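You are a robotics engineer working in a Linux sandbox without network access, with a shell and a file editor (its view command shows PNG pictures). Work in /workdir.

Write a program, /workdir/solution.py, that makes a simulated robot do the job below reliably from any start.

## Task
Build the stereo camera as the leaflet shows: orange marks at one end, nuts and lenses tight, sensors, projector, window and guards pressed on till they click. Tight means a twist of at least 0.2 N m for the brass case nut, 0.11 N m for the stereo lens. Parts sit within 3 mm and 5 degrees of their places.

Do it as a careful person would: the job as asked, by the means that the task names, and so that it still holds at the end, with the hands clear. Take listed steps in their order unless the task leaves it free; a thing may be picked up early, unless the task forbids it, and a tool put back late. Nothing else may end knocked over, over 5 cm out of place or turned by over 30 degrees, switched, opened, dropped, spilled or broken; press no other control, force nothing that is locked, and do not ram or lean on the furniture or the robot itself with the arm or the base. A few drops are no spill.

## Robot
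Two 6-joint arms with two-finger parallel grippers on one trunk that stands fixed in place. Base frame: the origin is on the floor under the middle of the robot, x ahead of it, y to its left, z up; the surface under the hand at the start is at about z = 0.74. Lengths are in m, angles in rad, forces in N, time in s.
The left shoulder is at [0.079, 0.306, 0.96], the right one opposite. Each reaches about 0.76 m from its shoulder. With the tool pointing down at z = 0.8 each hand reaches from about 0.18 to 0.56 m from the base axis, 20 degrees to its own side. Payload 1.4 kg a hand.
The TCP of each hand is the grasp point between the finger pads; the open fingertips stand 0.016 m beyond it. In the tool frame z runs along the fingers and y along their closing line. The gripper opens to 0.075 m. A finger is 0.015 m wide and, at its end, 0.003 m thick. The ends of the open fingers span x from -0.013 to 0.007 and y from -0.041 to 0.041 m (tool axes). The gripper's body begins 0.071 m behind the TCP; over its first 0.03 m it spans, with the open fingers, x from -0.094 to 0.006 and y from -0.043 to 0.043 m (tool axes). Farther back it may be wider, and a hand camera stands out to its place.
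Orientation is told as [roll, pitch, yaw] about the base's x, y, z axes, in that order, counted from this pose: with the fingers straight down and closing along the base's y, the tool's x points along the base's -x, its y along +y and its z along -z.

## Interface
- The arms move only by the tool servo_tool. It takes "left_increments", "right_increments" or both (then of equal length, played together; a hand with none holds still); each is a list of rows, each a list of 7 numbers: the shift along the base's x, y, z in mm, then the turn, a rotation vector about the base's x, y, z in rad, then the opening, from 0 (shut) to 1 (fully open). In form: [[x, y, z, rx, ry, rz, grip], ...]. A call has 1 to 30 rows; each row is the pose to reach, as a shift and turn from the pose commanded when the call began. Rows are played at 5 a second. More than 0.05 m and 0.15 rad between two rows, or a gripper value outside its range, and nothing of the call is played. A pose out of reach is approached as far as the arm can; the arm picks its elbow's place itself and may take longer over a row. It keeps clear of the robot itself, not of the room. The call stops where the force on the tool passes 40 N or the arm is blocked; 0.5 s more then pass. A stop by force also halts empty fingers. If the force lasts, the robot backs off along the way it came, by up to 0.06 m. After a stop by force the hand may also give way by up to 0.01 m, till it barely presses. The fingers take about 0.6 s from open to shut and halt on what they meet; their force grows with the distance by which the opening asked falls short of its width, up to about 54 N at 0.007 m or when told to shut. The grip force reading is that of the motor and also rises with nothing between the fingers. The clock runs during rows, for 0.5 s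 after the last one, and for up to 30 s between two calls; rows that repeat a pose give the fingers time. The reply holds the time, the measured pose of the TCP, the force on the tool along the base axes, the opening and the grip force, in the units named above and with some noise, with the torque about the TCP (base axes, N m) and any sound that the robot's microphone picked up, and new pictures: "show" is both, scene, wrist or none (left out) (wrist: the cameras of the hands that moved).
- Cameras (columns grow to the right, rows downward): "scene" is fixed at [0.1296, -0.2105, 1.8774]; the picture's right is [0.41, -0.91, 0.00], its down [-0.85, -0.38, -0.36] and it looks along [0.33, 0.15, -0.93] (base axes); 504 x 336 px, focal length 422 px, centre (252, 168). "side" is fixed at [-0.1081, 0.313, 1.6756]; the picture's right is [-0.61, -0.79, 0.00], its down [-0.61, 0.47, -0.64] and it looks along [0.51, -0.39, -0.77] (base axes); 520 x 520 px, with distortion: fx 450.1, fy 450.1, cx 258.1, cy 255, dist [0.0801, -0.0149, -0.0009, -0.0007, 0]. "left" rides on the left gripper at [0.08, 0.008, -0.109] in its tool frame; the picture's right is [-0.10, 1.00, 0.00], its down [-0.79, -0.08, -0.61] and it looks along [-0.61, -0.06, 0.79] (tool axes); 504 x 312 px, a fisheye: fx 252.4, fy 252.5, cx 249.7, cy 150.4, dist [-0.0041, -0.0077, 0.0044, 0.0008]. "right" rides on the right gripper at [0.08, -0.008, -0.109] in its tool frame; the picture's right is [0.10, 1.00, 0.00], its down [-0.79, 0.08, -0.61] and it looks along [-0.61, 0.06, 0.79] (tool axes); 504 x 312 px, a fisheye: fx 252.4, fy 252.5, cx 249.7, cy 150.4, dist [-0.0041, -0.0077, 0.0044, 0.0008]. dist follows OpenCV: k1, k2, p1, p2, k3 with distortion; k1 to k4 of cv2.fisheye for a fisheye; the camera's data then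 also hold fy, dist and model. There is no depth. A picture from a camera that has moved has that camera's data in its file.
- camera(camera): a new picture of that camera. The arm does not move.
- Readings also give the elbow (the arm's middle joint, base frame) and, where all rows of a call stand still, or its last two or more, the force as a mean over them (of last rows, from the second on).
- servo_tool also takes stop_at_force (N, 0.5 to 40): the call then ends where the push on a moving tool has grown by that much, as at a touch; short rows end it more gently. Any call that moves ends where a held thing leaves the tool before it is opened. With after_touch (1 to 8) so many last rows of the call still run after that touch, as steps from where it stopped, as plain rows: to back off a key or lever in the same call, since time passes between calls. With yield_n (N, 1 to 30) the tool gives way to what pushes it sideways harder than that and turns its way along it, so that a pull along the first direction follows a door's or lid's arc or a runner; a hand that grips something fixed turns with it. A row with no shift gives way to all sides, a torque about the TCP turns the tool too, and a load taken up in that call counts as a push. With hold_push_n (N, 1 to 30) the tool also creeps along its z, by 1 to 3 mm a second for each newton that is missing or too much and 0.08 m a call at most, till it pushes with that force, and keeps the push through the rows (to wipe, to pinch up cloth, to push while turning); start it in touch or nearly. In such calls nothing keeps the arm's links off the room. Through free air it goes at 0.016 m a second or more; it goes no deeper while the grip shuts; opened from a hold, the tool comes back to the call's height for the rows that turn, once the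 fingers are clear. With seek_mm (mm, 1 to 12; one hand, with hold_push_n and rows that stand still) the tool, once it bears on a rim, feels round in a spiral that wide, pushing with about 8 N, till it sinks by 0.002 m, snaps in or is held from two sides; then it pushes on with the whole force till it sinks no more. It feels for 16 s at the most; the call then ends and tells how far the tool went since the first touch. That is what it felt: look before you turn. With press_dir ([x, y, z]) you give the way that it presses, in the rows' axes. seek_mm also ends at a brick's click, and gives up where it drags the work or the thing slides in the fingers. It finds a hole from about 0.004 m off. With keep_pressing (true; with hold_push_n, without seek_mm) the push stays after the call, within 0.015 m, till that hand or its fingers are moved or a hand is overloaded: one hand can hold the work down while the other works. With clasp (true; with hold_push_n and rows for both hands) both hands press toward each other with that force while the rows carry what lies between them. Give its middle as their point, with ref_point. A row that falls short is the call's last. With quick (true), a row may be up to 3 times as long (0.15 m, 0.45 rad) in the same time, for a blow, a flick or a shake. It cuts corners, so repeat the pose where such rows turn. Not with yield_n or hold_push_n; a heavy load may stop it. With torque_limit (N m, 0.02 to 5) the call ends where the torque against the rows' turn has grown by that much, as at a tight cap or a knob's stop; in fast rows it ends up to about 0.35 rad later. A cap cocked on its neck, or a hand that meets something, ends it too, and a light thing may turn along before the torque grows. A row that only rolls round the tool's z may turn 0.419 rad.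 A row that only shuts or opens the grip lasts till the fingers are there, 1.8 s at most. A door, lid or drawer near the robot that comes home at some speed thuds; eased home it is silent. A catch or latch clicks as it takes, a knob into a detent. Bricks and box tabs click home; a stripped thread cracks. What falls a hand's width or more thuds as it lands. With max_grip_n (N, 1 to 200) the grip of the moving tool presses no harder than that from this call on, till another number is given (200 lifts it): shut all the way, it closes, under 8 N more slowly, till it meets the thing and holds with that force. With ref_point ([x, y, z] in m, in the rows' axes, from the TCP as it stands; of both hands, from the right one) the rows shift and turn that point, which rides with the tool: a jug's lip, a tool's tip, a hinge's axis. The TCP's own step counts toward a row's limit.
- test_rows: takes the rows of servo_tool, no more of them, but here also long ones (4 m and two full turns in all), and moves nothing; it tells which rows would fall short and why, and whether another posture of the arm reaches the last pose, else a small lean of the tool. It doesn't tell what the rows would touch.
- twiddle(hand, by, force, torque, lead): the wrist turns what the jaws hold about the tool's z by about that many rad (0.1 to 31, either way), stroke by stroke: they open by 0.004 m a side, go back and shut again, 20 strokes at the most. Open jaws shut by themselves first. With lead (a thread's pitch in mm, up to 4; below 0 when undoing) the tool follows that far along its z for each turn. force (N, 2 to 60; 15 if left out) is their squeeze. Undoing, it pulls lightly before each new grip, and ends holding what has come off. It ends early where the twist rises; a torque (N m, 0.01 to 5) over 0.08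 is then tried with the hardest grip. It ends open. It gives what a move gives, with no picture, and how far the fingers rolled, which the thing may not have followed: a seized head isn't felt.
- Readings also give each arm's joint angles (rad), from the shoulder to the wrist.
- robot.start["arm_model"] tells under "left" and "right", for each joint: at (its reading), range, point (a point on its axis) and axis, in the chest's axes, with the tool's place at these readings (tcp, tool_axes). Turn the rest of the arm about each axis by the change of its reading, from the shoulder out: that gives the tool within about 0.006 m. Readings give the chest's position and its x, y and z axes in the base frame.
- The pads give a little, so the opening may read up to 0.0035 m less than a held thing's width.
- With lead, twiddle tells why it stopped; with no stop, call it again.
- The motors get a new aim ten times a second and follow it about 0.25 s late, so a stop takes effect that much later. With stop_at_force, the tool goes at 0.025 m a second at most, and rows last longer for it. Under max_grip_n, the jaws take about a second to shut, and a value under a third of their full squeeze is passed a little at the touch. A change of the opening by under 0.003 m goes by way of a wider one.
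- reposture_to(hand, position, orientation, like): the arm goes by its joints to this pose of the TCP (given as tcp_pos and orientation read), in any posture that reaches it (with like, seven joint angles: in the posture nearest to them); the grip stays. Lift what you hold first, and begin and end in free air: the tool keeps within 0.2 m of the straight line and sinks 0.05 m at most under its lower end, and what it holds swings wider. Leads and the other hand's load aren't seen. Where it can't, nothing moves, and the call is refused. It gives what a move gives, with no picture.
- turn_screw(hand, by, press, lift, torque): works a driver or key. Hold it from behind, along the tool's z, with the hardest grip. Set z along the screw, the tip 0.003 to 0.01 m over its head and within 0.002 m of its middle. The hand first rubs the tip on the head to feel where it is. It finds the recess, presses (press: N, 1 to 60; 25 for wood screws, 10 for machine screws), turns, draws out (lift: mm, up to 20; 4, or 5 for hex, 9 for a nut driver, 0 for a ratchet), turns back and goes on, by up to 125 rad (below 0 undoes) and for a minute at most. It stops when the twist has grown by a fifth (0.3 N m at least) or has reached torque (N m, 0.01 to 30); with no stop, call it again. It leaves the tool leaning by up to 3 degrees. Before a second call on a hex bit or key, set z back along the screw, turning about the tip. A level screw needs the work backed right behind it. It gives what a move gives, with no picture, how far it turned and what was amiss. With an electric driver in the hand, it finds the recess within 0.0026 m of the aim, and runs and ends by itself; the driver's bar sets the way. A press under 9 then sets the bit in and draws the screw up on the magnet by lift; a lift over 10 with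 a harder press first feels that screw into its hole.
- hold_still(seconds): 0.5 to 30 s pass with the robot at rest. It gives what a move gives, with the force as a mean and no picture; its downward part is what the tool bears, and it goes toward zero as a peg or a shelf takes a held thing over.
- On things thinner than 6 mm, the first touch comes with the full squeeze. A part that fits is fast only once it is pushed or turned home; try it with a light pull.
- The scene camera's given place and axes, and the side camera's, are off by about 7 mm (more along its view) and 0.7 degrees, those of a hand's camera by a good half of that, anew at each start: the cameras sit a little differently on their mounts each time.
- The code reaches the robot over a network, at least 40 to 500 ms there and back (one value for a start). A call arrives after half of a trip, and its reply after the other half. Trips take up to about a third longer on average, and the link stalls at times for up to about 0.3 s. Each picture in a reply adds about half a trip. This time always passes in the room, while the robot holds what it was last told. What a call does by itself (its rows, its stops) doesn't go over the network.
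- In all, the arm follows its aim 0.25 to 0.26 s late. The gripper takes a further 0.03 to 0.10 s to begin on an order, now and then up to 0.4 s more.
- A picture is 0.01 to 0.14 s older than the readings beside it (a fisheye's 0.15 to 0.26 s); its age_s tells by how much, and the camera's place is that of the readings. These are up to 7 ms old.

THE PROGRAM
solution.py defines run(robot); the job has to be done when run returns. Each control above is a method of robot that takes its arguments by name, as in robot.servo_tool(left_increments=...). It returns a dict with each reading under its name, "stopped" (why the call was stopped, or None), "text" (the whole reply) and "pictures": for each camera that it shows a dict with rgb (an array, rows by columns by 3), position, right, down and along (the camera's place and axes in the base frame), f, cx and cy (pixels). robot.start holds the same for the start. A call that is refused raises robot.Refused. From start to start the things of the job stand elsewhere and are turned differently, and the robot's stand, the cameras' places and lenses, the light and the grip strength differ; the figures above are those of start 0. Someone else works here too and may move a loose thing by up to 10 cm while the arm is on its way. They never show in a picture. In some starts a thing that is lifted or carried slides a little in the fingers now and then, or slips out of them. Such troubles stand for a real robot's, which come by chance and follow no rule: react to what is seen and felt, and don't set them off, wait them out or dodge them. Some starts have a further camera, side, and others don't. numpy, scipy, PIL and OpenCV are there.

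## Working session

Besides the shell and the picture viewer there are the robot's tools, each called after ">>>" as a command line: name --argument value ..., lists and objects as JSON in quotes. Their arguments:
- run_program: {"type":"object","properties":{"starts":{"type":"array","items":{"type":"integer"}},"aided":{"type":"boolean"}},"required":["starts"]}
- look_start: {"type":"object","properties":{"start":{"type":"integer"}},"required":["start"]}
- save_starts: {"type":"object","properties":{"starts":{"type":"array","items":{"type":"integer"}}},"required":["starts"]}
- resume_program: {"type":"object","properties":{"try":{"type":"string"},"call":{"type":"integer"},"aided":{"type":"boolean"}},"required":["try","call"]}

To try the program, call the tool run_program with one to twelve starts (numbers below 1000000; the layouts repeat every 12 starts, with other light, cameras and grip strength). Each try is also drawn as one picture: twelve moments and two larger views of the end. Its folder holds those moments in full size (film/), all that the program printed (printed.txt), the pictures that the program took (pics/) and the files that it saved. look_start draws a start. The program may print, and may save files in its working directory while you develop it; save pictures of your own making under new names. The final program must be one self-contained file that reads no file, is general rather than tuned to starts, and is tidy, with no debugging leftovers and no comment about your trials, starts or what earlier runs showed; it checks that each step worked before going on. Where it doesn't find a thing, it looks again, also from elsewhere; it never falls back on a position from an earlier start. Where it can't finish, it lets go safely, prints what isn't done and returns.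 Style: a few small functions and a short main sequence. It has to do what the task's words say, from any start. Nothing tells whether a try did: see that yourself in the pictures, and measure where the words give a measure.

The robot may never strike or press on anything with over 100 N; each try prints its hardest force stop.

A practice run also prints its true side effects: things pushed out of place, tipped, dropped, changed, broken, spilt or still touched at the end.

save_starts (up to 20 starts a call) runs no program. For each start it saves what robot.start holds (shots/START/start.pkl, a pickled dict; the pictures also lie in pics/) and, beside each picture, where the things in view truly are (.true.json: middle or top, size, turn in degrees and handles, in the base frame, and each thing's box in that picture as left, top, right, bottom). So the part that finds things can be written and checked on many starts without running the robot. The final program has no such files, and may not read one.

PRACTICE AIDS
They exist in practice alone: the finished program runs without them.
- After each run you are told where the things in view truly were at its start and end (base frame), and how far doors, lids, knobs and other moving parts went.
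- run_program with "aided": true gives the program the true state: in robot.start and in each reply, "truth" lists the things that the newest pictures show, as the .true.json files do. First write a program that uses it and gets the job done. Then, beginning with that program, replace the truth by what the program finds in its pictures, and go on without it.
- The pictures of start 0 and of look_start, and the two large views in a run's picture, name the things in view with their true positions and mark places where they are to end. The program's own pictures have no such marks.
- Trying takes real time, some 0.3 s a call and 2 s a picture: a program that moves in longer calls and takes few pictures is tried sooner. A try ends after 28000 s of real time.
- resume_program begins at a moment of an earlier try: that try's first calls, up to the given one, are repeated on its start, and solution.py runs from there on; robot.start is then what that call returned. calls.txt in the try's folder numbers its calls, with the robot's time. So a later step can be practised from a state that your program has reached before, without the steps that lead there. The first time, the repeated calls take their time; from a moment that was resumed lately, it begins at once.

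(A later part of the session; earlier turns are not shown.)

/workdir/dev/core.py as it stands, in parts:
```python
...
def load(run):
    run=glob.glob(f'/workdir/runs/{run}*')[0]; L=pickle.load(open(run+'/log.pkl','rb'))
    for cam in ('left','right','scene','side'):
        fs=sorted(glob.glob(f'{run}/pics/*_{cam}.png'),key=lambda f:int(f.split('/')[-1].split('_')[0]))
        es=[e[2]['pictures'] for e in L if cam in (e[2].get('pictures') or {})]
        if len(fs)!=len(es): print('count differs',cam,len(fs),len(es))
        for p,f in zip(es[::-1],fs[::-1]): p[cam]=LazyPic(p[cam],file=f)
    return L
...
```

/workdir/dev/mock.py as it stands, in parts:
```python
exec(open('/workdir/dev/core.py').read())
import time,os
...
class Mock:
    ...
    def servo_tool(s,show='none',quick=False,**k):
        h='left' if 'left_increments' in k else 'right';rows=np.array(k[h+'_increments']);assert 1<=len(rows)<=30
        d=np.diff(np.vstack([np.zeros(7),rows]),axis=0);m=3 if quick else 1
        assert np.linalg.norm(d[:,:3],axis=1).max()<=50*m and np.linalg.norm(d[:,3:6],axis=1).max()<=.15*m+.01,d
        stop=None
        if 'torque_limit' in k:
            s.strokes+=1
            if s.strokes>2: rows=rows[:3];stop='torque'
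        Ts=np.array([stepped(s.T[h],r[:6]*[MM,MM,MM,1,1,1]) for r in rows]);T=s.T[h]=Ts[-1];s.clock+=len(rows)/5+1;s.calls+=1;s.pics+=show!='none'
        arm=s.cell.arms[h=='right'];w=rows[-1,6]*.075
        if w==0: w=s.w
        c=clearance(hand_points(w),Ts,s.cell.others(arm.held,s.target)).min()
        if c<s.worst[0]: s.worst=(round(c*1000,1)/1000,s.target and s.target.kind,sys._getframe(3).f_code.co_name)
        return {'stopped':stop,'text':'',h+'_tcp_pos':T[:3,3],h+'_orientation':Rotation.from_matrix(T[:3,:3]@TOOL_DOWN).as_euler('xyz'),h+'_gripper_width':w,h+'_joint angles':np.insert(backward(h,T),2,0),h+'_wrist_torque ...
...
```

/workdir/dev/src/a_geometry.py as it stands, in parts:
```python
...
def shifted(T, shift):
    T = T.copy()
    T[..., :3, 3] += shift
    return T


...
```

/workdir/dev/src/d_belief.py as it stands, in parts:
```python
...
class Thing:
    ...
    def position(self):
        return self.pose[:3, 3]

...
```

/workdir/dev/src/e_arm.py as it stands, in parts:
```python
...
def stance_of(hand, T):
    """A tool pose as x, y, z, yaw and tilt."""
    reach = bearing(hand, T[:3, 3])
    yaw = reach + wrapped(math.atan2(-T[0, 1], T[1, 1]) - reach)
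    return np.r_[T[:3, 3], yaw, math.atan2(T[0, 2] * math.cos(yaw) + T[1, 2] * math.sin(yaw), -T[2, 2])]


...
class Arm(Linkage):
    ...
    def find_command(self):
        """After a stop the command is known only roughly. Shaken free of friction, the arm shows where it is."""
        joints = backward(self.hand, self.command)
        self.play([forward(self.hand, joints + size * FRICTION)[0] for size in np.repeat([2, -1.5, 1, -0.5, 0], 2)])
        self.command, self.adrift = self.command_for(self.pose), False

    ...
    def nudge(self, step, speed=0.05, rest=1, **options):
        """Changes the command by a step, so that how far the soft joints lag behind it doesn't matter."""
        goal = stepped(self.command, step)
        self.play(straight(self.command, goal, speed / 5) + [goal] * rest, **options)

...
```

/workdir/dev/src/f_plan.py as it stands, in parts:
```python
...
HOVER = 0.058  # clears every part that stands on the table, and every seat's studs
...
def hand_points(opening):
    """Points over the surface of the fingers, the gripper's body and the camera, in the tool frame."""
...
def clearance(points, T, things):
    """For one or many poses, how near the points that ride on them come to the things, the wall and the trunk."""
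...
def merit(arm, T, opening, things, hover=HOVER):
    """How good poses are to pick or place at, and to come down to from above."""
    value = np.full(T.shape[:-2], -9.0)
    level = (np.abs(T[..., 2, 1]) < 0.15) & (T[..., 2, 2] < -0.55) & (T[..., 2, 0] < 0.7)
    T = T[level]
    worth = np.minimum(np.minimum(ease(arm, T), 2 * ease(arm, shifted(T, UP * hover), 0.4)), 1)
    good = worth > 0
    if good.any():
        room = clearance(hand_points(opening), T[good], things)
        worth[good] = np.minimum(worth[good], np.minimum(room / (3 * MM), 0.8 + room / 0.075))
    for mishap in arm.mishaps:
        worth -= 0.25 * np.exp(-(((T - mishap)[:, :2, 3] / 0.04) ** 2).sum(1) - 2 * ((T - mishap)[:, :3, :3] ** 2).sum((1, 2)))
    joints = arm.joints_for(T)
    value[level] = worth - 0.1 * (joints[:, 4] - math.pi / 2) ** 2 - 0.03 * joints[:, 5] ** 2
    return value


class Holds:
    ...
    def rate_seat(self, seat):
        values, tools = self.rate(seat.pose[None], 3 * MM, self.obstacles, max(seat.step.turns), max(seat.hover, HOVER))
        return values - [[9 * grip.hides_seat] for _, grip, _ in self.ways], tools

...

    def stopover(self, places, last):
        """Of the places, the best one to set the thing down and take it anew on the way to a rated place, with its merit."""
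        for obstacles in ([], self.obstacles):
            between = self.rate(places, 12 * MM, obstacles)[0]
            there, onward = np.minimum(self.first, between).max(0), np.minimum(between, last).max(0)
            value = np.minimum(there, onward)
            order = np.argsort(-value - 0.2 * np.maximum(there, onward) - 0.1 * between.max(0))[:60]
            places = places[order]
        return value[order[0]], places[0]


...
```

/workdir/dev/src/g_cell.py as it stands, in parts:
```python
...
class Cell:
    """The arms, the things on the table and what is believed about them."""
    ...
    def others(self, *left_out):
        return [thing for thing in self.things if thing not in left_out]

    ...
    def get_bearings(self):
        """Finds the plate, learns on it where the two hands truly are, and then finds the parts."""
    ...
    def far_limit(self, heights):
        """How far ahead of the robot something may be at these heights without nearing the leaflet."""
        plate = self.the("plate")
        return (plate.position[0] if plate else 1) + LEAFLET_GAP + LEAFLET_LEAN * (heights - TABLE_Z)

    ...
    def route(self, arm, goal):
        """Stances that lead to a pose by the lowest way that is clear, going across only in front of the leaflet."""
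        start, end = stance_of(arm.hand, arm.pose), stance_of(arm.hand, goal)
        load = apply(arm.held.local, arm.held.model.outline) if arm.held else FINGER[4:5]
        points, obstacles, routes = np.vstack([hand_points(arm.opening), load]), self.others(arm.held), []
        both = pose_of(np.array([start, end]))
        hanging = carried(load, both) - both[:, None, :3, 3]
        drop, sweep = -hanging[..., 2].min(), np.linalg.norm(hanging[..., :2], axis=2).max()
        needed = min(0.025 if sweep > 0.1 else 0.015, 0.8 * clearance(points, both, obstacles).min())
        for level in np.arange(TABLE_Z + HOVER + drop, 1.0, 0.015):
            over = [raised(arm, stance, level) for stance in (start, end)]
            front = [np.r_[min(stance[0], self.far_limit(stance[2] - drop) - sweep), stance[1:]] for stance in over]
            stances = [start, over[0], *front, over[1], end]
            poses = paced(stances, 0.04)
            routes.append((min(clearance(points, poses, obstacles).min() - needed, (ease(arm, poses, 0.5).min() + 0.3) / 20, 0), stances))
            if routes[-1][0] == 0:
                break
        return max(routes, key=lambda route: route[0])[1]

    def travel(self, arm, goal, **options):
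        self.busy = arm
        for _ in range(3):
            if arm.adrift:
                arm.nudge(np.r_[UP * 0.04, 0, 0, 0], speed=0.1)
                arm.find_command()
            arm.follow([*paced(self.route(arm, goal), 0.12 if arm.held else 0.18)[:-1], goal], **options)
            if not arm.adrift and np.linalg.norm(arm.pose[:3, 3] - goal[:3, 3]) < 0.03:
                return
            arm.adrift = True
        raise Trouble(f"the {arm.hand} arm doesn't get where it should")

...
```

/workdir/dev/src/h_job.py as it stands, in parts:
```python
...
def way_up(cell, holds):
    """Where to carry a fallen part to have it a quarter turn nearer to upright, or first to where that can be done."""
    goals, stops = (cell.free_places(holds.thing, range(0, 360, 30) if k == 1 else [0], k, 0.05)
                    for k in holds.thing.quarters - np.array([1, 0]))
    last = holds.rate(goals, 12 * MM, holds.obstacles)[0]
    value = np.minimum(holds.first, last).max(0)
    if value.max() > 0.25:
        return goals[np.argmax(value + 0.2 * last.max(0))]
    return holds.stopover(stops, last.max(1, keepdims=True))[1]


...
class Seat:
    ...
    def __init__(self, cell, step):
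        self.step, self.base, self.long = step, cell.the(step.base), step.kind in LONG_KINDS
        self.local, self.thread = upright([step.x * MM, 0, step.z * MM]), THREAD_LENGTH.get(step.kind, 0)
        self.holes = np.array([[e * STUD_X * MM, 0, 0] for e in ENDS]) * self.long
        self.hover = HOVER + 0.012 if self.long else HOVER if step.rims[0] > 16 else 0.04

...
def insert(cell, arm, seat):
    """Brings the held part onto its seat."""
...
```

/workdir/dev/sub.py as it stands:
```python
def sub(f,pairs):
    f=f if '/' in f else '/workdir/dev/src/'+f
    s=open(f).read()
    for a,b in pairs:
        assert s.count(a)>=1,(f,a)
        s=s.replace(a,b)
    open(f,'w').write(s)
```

```bash
cd /workdir; cat > /tmp/e1.py <<'E'
import sys; sys.path.insert(0,'/workdir/dev')
from sub import sub
sub('h_job.py',[("HOVER + 0.012 if self.long else HOVER if step.rims[0] > 16 else 0.04","HOVER + 0.012 * self.long")])
sub('f_plan.py',[("max(seat.hover, HOVER)","seat.hover")])
E
python /tmp/e1.py; (OMP_NUM_THREADS=1 python dev/mock.py 7 4 108 109 110  > /tmp/m1.txt 2>&1 &  OMP_NUM_THREADS=1 python dev/mock.py 111 112 115 116 > /tmp/m2.txt 2>&1; wait); cat /tmp/m1.txt /tmp/m2.txt
```

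```text
7 15 <180 src0.1 v0.08> boa:l0.1 sen:l0.8 sen:l0.7 <486 src1.0 v0.22> pro:l0.2 spa:l0.9 spa:r0.9 <770 src0.6 v0.39> she:r0.6>(0.45,-0.03,-75) she:l0.4 nut:l0.8[l150] nut:l0.8[r140] len:l0.9[l140] len:r0.9[r120] win:l0.7 gua:r0.8 gua:r0.9
    clock 973 calls 445 pics 225 cpu 14 worst (np.float64(-0.0015), 'window', 'travel')
4 15 <176 src0.9 v0.82> boa:l0.8>(0.50,0.23,0) boa:l0.9 sen:l0.8 sen:l0.8 <465 src1.0 v0.29> pro:l0.3 spa:l0.9 spa:l0.9 <1060 src1.0 v0.84> she:r1.0>(0.40,0.13,60) she:l0.8 nut:l0.8[l165] nut:l0.8[r165] len:l0.9[l160] len:r0.9[r150] win:l0.7 gua:r0.9 gua:r0.9
    clock 1031 calls 466 pics 235 cpu 15 worst (np.float64(0.0001), 'window', 'travel')
108 15 <200 src1.0 v0.86> boa:l1.0>(0.29,-0.08,-90) boa:r0.9 sen:r0.8 sen:r0.6 pro:r0.6 spa:l0.9>(0.30,-0.30,0) spa:r0.9 spa:l1.0>(0.30,0.25,0) spa:r0.9 <662 src0.7 v0.69> she:r0.7>(0.33,-0.14,105) she:r0.8 nut:l0.8[r165] nut:l1.0>(0.26,0.30,180/) <1122 src1.0 v0.98> nut:l1.0>(0.30,0.31,-120/) nut:r1.0>(0.30,-0.25,0) nut:r0.8[r165] len:r0.9[r165] len:r0.9[r165] <1202 src1.0 v0.98> win:r1.0>(0.30,0.29,60/) win:l1.0>(0.35,0.30,0) win:l0.7 gua:r0.7>(0.35,-0.30,0) gua:r0.9 gua:r0.9>(0.34,0.18,60/) gua:l0.9>(0.35,0.30,0) gua:l0.9
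    clock 1406 calls 608 pics 305 cpu 23 worst (np.float64(0.0023), 'window', 'let_go')
109 15 boa:l0.9 sen:l0.9>(0.35,0.30,0) sen:l0.8 sen:l0.9>(0.35,0.21,-120/) sen:l0.9>(0.40,0.30,0) sen:l0.8 pro:l0.6 spa:l0.9 <1036 src1.0 v0.95> spa:l1.0>(0.34,0.31,-60/) spa:l1.0>(0.35,0.30,0) spa:l0.9 she:r0.8 nut:l0.8[l165] nut:l0.8[r150] len:l1.0>(0.35,0.30,0) len:l0.9[l165] len:r1.0>(0.32,-0.21,150/) len:l1.0>(0.35,0.30,0) len:l0.9[l140] win:l0.7 gua:l0.8 gua:r0.9
    clock 1233 calls 546 pics 277 cpu 14 worst (np.float64(0.0005), 'projector', 'let_go')
110 15 boa:r0.9 sen:r0.8 sen:l1.0>(0.21,0.30,180/) <898 src1.0 v0.98> sen:l1.0>(0.30,0.31,-120/) sen:r1.0>(0.25,-0.15,0) sen:r0.8 pro:l1.0>(0.21,0.30,180/) <925 src1.0 v0.97> pro:l1.0>(0.30,0.31,-120/) pro:r1.0>(0.25,-0.20,0) pro:r0.8 <995 src0.9 v0.89> spa:r0.9>(0.36,-0.16,120/) spa:l1.0>(0.25,0.30,0) spa:l0.9 <1024 src1.0 v0.98> spa:r1.0>(0.24,-0.21,60/) spa:r1.0>(0.25,0.30,0) spa:r0.8 she:r0.9 nut:l0.8[l165] nut:r1.0>(0.21,-0.20,-150/) <1122 src1.0 v0.95> nut:r1.0>(0.25,-0.21,120/) nut:l0.9>(0.25,0.30,0) nut:r0.8[r165] len:r0.9[r165] len:r1.0>(0.22,-0.30,180/) <1033 src1.0 v0.95> len:r1.0>(0.25,-0.32,90/) len:l1.0>(0.25,0.30,0) len:r0.9[r165] <1172 src0.9 v0.92> win:r0.9>(0.30,-0.06,120/) win:l1.0>(0.25,0.30,0) win:l0.7 gua:r0.9 gua:r0.9
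    clock 1631 calls 697 pics 347 cpu 28 worst (np.float64(-0.0088), 'nut', 'travel')
111 15 <516 src1.0 v0.85> boa:l1.0>(0.45,0.20,165) boa:l0.9 sen:l1.0>(0.30,0.15,0) sen:l0.8 sen:l1.0>(0.26,0.35,-150/) <1030 src1.0 v0.93> sen:l0.9>(0.30,0.14,60/) sen:l0.9>(0.45,0.30,0) sen:l0.8 pro:l0.9>(0.35,0.30,0) pro:l0.6 spa:l0.9 <1125 src0.9 v0.91> spa:r0.9>(0.31,-0.11,120/) spa:l1.0>(0.30,0.35,0) spa:l0.9 <792 src0.7 v0.67> she:r0.7>(0.55,-0.36,90) she:r0.9 nut:l0.8[l165] nut:r1.0>(0.26,-0.30,180/) <1133 src1.0 v0.90> nut:r0.9>(0.30,-0.06,120/) nut:l1.0>(0.30,0.30,0) nut:l0.8[r165] len:r0.9[l165] len:r1.0>(0.27,-0.30,180/) <1030 src1.0 v0.93> len:r0.9>(0.36,-0.17,120/) len:l1.0>(0.30,0.25,0) len:l0.9[r165] win:r0.9>(0.35,-0.30,0) win:r0.7 gua:r1.0>(0.27,-0.30,180/) <1013 src1.0 v0.96> gua:r1.0>(0.32,-0.21,150/) gua:l1.0>(0.30,0.15,0) gua:r0.9 gua:r1.0>(0.38,-0.30,0/) <1073 src1.0 v0.97> gua:r1.0>(0.29,0.28,60/) gua:l1.0>(0.35,0.30,0) gua:l0.9
    clock 1735 calls 745 pics 375 cpu 31 worst (np.float64(-0.0006), 'spacer', 'travel')
112 15 <140 src1.0 v0.13> boa:l0.9>(0.44,0.23,15) <140 src1.0 v0.86> boa:l1.0>(0.50,0.51,0) boa:l0.9 <873 src1.0 v0.94> sen:l0.9>(0.35,0.39,90/) sen:l1.0>(0.45,0.30,0) sen:l0.8 sen:l1.0>(0.31,0.10,-150/) sen:r0.9>(0.45,-0.35,0) sen:r0.8 pro:l1.0>(0.31,0.45,150/) pro:l0.9>(0.45,0.30,0) <459 src1.0 v0.29> pro:l0.3 spa:l0.9 <1002 src1.0 v0.95> spa:l1.0>(0.35,0.06,-90/) spa:r0.9>(0.40,-0.20,0) spa:r0.9 <1042 src1.0 v0.84> she:r1.0>(0.40,0.13,60) she:l0.8 nut:l0.9>(0.45,0.30,0) nut:l0.8[l165] <1148 src1.0 v0.95> nut:l1.0>(0.35,0.31,-60/) nut:l1.0>(0.35,0.30,0) nut:l0.8[r165] len:l0.9[l160] len:r0.9>(0.35,-0.30,0) len:r0.9[r150] win:l0.7 gua:r0.9 gua:r1.0>(0.32,-0.39,-150/) gua:r0.9>(0.35,-0.30,0) gua:r0.9
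    clock 1552 calls 675 pics 340 cpu 26 worst (np.float64(0.0001), 'window', 'travel')
115 15 <186 src0.1 v0.08> boa:l0.1 sen:l0.8 sen:l0.9>(0.45,0.35,0) sen:l0.7 <956 src0.9 v0.93> pro:l0.9>(0.40,0.21,-90/) pro:r1.0>(0.40,-0.35,0) <475 src1.0 v0.22> pro:r1.0>(0.43,0.01,0) <475 src1.0 v0.22> pro:l0.2 spa:l0.9 <1046 src0.9 v0.94> spa:l0.9>(0.40,0.16,-90/) spa:r1.0>(0.40,-0.35,0) spa:r0.9 <760 src0.6 v0.39> she:r0.6>(0.45,-0.03,-75) she:l0.4 nut:l0.8[l150] nut:l0.8[r140] len:r0.9[l140] <1026 src1.0 v0.95> len:r1.0>(0.39,0.18,60/) len:l0.9>(0.40,0.30,0) len:l0.9[r120] win:l0.9>(0.40,0.21,-120/) win:r1.0>(0.40,-0.35,0) win:r0.7 gua:r0.8 gua:r0.9>(0.40,-0.30,0) gua:r0.9
    clock 1385 calls 603 pics 302 cpu 25 worst (np.float64(-0.0015), 'window', 'travel')
116 15 <328 src1.0 v0.85> boa:l0.9>(0.39,0.18,-15) boa:r0.8 sen:r0.8 sen:l1.0>(0.26,0.35,-150/) <934 src1.0 v0.97> sen:l1.0>(0.30,0.31,-120/) sen:r1.0>(0.30,-0.20,0) sen:r0.8 pro:l1.0>(0.26,0.25,150/) <940 src1.0 v0.97> pro:l1.0>(0.30,0.31,-120/) pro:r1.0>(0.30,-0.20,0) pro:r0.8 spa:r0.8 spa:l1.0>(0.30,0.30,0) spa:r0.8 she:r0.9 nut:l0.8[r165] nut:l0.9>(0.35,0.30,0) nut:r0.8[r165] len:r0.9[r165] len:r0.9>(0.35,-0.30,0) len:r0.9[r165] win:l1.0>(0.26,0.30,180/) <1207 src1.0 v0.98> win:l1.0>(0.30,0.31,-120/) win:r1.0>(0.30,-0.30,0) win:r0.7 gua:r0.9 gua:r0.9
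    clock 1443 calls 627 pics 312 cpu 20 worst (np.float64(0.0016), 'projector', 'let_go')
```

```bash
cd /workdir; python - <<'E'
import sys; sys.path.insert(0,'/workdir/dev')
from sub import sub
sub('/workdir/dev/mock.py',[("s.target and s.target.kind,sys._getframe(3).f_code.co_name)","s.target and s.target.kind,[sys._getframe(k).f_code.co_name for k in (3,5,6)],min((clearance(hand_points(w),Ts,[t]).min(),t.kind) for t in s.cell.others(arm.held,s.target))[1],clearance(hand_points(w),Ts,[]).min().round(3),np.argmin(clearance(hand_points(w),Ts,s.cell.others(arm.held,s.target))),len(Ts),stance_of(h,Ts[0]),stance_of(h,Ts[-1]),w)")])
E
(OMP_NUM_THREADS=1 python dev/mock.py 7 4  > /tmp/m1.txt 2>&1 &  OMP_NUM_THREADS=1 python dev/mock.py 110 > /tmp/m2.txt 2>&1; wait); grep -h -A1 worst /tmp/m1.txt /tmp/m2.txt | grep -v boa:
```

```text
    clock 973 calls 445 pics 225 cpu 14 worst (np.float64(-0.0015), 'window', ['travel', 'visit', 'pick_up'], 'lens', np.float64(0.05), np.int64(0), 10, array([ 0.56, -0.04,  0.84,  1.13,  0.82]), array([ 0.57, -0.04,  0.86,  1.13,  0.86]), np.float64(0.0386))
    clock 1031 calls 466 pics 235 cpu 16 worst (np.float64(0.0001), 'window', ['travel', 'visit', 'pick_up'], 'lens', np.float64(0.05), np.int64(0), 10, array([ 0.51, -0.04,  0.84,  1.43,  0.72]), array([ 0.52, -0.04,  0.86,  1.44,  0.75]), np.float64(0.0386))
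--
    clock 1631 calls 697 pics 347 cpu 28 worst (np.float64(-0.0088), 'nut', ['travel', 'set_down', 'set_down'], 'board', np.float64(-0.009), np.int64(9), 30, array([ 0.25, -0.19,  0.81, -1.05,  0.86]), array([ 0.26,  0.28,  0.82, -0.04, -0.66]), 0.023)
```

```bash
cd /workdir; cat > /tmp/e1.py <<'E'
import sys; sys.path.insert(0,'/workdir/dev')
from sub import sub
sub('e_arm.py',[("np.repeat([2, -1.5, 1, -0.5, 0], 2)","np.repeat([-2, 1.5, -1, 0.5, 0], 2)")])
sub('g_cell.py',[("arm.nudge(np.r_[UP * 0.04, 0, 0, 0], speed=0.1)","arm.nudge(np.r_[UP * 0.045, 0, 0, 0], speed=0.1)"),
("for level in np.arange(TABLE_Z + HOVER + drop, 1.0, 0.015):","for level, near_limit in itertools.product(np.arange(TABLE_Z + HOVER + drop, 1.0, 0.015), (0, 0.33)):"),
("np.r_[min(stance[0], self.far_limit(stance[2] - drop) - sweep), stance[1:]]","np.r_[np.clip(stance[0], near_limit, self.far_limit(stance[2] - drop) - sweep), stance[1:]]"),
("going across only in front of the leaflet","going across only between the trunk and the leaflet")])
sub('f_plan.py',[("order = np.argsort(-value - 0.2 * np.maximum(there, onward) - 0.1 * between.max(0))[:60]","order = np.argsort(self.detour(places) - value - 0.2 * np.maximum(there, onward) - 0.1 * between.max(0))[:60]"),
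("    def stopover(","""    def detour(self, places):
        return 0.15 * np.linalg.norm(places[:, :3, 3] - self.thing.position, axis=1)

    def stopover(""")])
sub('h_job.py',[("np.argmax(value + 0.2 * last.max(0))","np.argmax(value + 0.2 * last.max(0) - holds.detour(goals))")])
E
python /tmp/e1.py; (OMP_NUM_THREADS=1 python dev/mock.py 7 4 0 1 110  > /tmp/m1.txt 2>&1 &  OMP_NUM_THREADS=1 python dev/mock.py 3 9 10 11 111 > /tmp/m2.txt 2>&1; wait); cat /tmp/m1.txt /tmp/m2.txt | sed 's/<[^>]*>//g; s/np.float64//g' | cut -c1-330
```

```text
7 15  boa:l0.1 sen:l0.8 sen:l0.7  pro:l0.2 spa:l0.9 spa:r0.9  she:r0.6>(0.47,-0.03,-90) she:l0.4 nut:l0.8[l150] nut:l0.8[r140] len:l0.9[l140] len:r0.9[r120] win:l0.7 gua:r0.8 gua:r0.9
    clock 974 calls 445 pics 225 cpu 14 worst ((-0.0005), 'projector', ['let_go', 'persist', 'fit'], 'board', (0.05), np.int64(0), 3, array([ 0.57,  0.03,  0.78, -0.22,  0.63]), array([ 0.57,  0.03,  0.78, -0.22,  0.63]), (0.033))
4 15  boa:l0.8>(0.50,0.23,0) boa:l0.9 sen:l0.8 sen:l0.8  pro:l0.3 spa:l0.9 spa:l0.9  she:r1.0>(0.40,0.13,60) she:l0.8 nut:l0.8[l165] nut:l0.8[r165] len:l0.9[l160] len:r0.9[r150] win:l0.7 gua:r0.9 gua:r0.9
    clock 1031 calls 466 pics 235 cpu 15 worst ((0.0009), 'projector', ['let_go', 'persist', 'fit'], 'board', (0.05), np.int64(0), 3, array([0.52, 0.03, 0.78, 0.13, 0.38]), array([0.52, 0.03, 0.78, 0.13, 0.38]), (0.033))
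0 15  boa:l1.0>(0.39,0.10,15) boa:r0.9 sen:r0.8 sen:r0.6 pro:r0.6 spa:l0.9 spa:r0.9  she:r0.7>(0.55,-0.44,90) she:r0.8 nut:l0.8[r165] nut:l0.5[r165] len:r0.9[r165] len:r0.9[r165] win:r0.7 gua:r0.9 gua:r0.9
    clock 1031 calls 464 pics 235 cpu 14 worst ((0.0022), 'window', ['push_home', 'insert', 'place_part'], 'shell', (0.05), np.int64(1), 4, array([ 0.47, -0.12,  0.8 ,  0.35,  0.38]), array([ 0.47, -0.12,  0.8 ,  0.35,  0.38]), 0.027)
1 15 boa:l0.9 sen:l0.8 sen:l0.8 pro:l0.6 spa:l0.9 spa:l0.9 she:r0.8 nut:l0.8[l165] nut:l0.8[r150] len:l0.9[l165] len:r0.9[l140] win:l0.7 gua:l0.8 gua:r0.9
    clock 959 calls 436 pics 221 cpu 8 worst ((0.0005), 'projector', ['let_go', 'persist', 'fit'], 'board', (0.05), np.int64(0), 3, array([ 0.52,  0.08,  0.78, -0.22,  0.38]), array([ 0.52,  0.08,  0.78, -0.22,  0.38]), (0.033))
110 15 boa:r0.9 sen:r0.8 sen:l1.0>(0.25,0.19,120/)  sen:l1.0>(0.36,0.20,150/) sen:l1.0>(0.25,0.20,0) sen:r0.8 pro:l1.0>(0.26,0.30,180/)  pro:l1.0>(0.30,0.31,-120/) pro:r1.0>(0.25,-0.20,0) pro:r0.8  spa:r0.9>(0.36,-0.16,120/) spa:l1.0>(0.25,0.20,0) spa:r0.9  spa:r1.0>(0.24,-0.21,60/) spa:r1.0>(0.35,-0.20,0) spa:r0.9 she:r0.9 nut:
    clock 1556 calls 685 pics 347 cpu 25 worst ((-0.0070999999999999995), 'nut', ['travel', 'set_down', 'set_down'], 'board', (-0.007), np.int64(20), 30, array([ 0.23,  0.09,  0.81,  0.03, -0.72]), array([ 0.29,  0.1 ,  0.82, -0.52,  0.86]), 0.023)
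3 15  boa:l0.9>(0.53,0.36,-105) boa:l0.9 sen:l0.8 sen:r0.8 pro:l0.6 spa:l0.9 spa:r0.9  she:r0.7>(0.55,-0.36,90) she:r0.9 nut:l0.8[l165] nut:l0.8[r165] len:r0.9[l165] len:r0.9[r165] win:l0.7 gua:r0.9 gua:r0.9
    clock 1037 calls 465 pics 235 cpu 15 worst ((0.0005), 'projector', ['let_go', 'persist', 'fit'], 'board', (0.05), np.int64(0), 3, array([ 0.47, -0.02,  0.78, -0.22,  0.38]), array([ 0.47, -0.02,  0.78, -0.22,  0.38]), (0.033))
9 15 boa:l0.8 sen:r0.8 sen:r0.8 pro:l0.3 spa:r0.9 spa:l0.5  she:r0.7>(0.49,-0.42,-120) she:r0.9 nut:l0.8[r165] nut:r0.8[r165] len:r0.9[r165] len:r0.9[r165] win:r0.7 gua:r0.9 gua:r0.9
    clock 992 calls 450 pics 228 cpu 13 worst ((-0.001), 'projector', ['let_go', 'persist', 'fit'], 'board', (0.05), np.int64(0), 3, array([ 0.47, -0.12,  0.78, -0.22,  0.86]), array([ 0.47, -0.12,  0.78, -0.22,  0.86]), (0.033))
10 15  boa:l1.0>(0.31,0.09,75) boa:r0.8 sen:l0.8 sen:l0.7 pro:l0.3 spa:r0.9 spa:r0.9  she:r0.7>(0.55,-0.39,-90) she:r0.9 nut:l0.8[l165] nut:l0.8[r165] len:r0.9[r160] len:r0.9[r165] win:r0.7 gua:r0.9 gua:r0.9
    clock 1028 calls 463 pics 235 cpu 15 worst ((-0.001), 'projector', ['let_go', 'persist', 'fit'], 'board', (0.05), np.int64(0), 3, array([ 0.47, -0.07,  0.78, -0.22,  0.86]), array([ 0.47, -0.07,  0.78, -0.22,  0.86]), (0.033))
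11 15  boa:l0.9>(0.48,0.49,-165) boa:l0.9 sen:l0.8 sen:l0.8  pro:l0.3 spa:l0.9 spa:l0.9  she:r0.6>(0.44,-0.15,150) she:r0.8 nut:l0.8[l165] nut:l0.8[r165] len:r0.9[l160] len:r0.9[r150] win:r0.7 gua:r0.9 gua:r0.9
    clock 1005 calls 461 pics 235 cpu 15 worst ((0.0009), 'projector', ['let_go', 'persist', 'fit'], 'board', (0.05), np.int64(0), 3, array([0.52, 0.03, 0.78, 0.13, 0.38]), array([0.52, 0.03, 0.78, 0.13, 0.38]), (0.033))
111 15  boa:l0.9>(0.53,0.36,-105) boa:l0.9 sen:l1.0>(0.30,0.15,0) sen:l0.8 sen:l1.0>(0.30,0.14,90/) sen:l0.9>(0.30,0.15,0) sen:r0.8 pro:l0.9>(0.35,0.30,0) pro:l0.6 spa:l0.9  spa:r0.9>(0.36,-0.11,120/) spa:l1.0>(0.30,0.15,0) spa:r0.9  she:r0.7>(0.55,-0.36,90) she:r0.9 nut:l0.8[l165] nut:l1.0>(0.34,0.20,-30/)  nut:l1.0>(0.30,0.26,
    clock 1684 calls 727 pics 368 cpu 30 worst ((0.0005), 'projector', ['let_go', 'persist', 'fit'], 'board', (0.05), np.int64(0), 3, array([ 0.47, -0.02,  0.78, -0.22,  0.38]), array([ 0.47, -0.02,  0.78, -0.22,  0.38]), (0.033))
```

```bash
cd /workdir; cat > /tmp/e1.py <<'E'
import sys; sys.path.insert(0,'/workdir/dev')
from sub import sub
sub('f_plan.py',[("room = clearance(hand_points(opening), T[good], things)","points = hand_points(opening)\n        room = np.minimum(clearance(points, T[good], things), clearance(points, shifted(T[good], UP * hover), []))")])
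E
python /tmp/e1.py; (OMP_NUM_THREADS=1 python dev/mock.py 2 8  > /tmp/m1.txt 2>&1 &  OMP_NUM_THREADS=1 python dev/mock.py 110 > /tmp/m2.txt 2>&1; wait); cat /tmp/m1.txt /tmp/m2.txt | sed 's/<[^>]*>//g; s/np.float64//g' | cut -c1-230
cat > dev/t36.py <<'E'
# vision smoke test: replay the opening survey of a logged run
import sys; sys.path.insert(0,'/workdir/dev')
from core import *
import time
L=load(sys.argv[1]); start=dict(L[0][2]); sh=pickle.load(open('/workdir/shots/0/start.pkl','rb'))
class R:
    class Refused(Exception): pass
    def __init__(s): s.i=0; s.start=start
    def servo_tool(s,**k):
        s.i+=1; assert L[s.i][0]=='servo_tool' and (('left_increments' in k)==('left_increments' in L[s.i][1])),s.i
        return L[s.i][2]
    def camera(s,**k): s.i+=1; return L[s.i][2]
r=R(); c=Cell(r); c.fallen={'nut','lens'} if len(sys.argv)>2 else set(); t=time.time()
try: c.get_bearings()
except AssertionError as e: print('diverged',e)
print(r.i,round(time.time()-t,1),[(t.kind,t.quarters,t.position.round(3).tolist()) for t in c.things])
E
OMP_NUM_THREADS=1 python dev/t36.py 018_start61; OMP_NUM_THREADS=1 python dev/t36.py 018_start61 f; dev/mk.sh
```

```text
2 15 boa:r0.9 sen:r0.8 sen:r0.8 pro:l0.4 spa:l0.9 spa:r0.9 she:r0.9 nut:l0.8[l165] nut:r0.8[r165] len:r0.9[r165] len:r0.9[r165] win:r0.7 gua:r0.9 gua:r0.9
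    clock 954 calls 433 pics 221 cpu 10 worst ((0.0002), 'projector', ['let_go', 'persist', 'fit'], 'board', (0.05), np.int64(0), 3, array([ 0.42, -0.12,  0.78, -0.22,  0.51]), array([ 0.42, -0.12,  0.78, -0.22,  0.51]), (0.033))
8 15  boa:l0.9>(0.41,0.18,-15) boa:r0.8 sen:r0.8 sen:r0.8 pro:l0.3 spa:l0.9 spa:r0.8 she:r0.9 nut:l0.8[r165] nut:l0.5[r165] len:r0.9[r165] len:r0.9[r165] win:r0.7 gua:r0.9 gua:r0.9
    clock 1001 calls 451 pics 228 cpu 11 worst ((-0.001), 'projector', ['let_go', 'persist', 'fit'], 'board', (0.05), np.int64(0), 3, array([ 0.47, -0.12,  0.78, -0.22,  0.86]), array([ 0.47, -0.12,  0.78, -0.22,  0.86]), (0.033))
110 15 boa:r0.9 sen:r0.8 sen:l1.0>(0.25,0.19,120/)  sen:l1.0>(0.36,0.20,150/) sen:l1.0>(0.25,0.20,0) sen:r0.8 pro:l1.0>(0.26,0.30,180/)  pro:l1.0>(0.30,0.31,-120/) pro:r1.0>(0.25,-0.20,0) pro:r0.8  spa:r0.9>(0.36,-0.16,120/) spa:l
    clock 1556 calls 685 pics 347 cpu 27 worst ((-0.0070999999999999995), 'nut', ['travel', 'set_down', 'set_down'], 'board', (-0.007), np.int64(20), 30, array([ 0.23,  0.09,  0.81,  0.03, -0.72]), array([ 0.29,  0.1 ,  0.82, -0.5
diverged 17
17 10.6 [('plate', 0, [0.517, 0.086, 0.74]), ('board', 0, [0.627, 0.343, 0.74]), ('projector', 0, [0.501, 0.473, 0.74]), ('window', 0, [0.373, -0.125, 0.74]), ('sensor', 0, [0.393, 0.232, 0.74]), ('nut', 0, [0.446, 0.342, 0.74]), ('spacer', 0, [0.4, 0.363, 0.74])]
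diverged 17
17 18.5 [('plate', 0, [0.517, 0.086, 0.74]), ('board', 0, [0.627, 0.343, 0.74]), ('projector', 0, [0.501, 0.473, 0.74]), ('window', 0, [0.373, -0.125, 0.74]), ('sensor', 0, [0.393, 0.232, 0.74]), ('nut', 0, [0.446, 0.342, 0.74]), ('spacer', 0, [0.4, 0.363, 0.74])]
```

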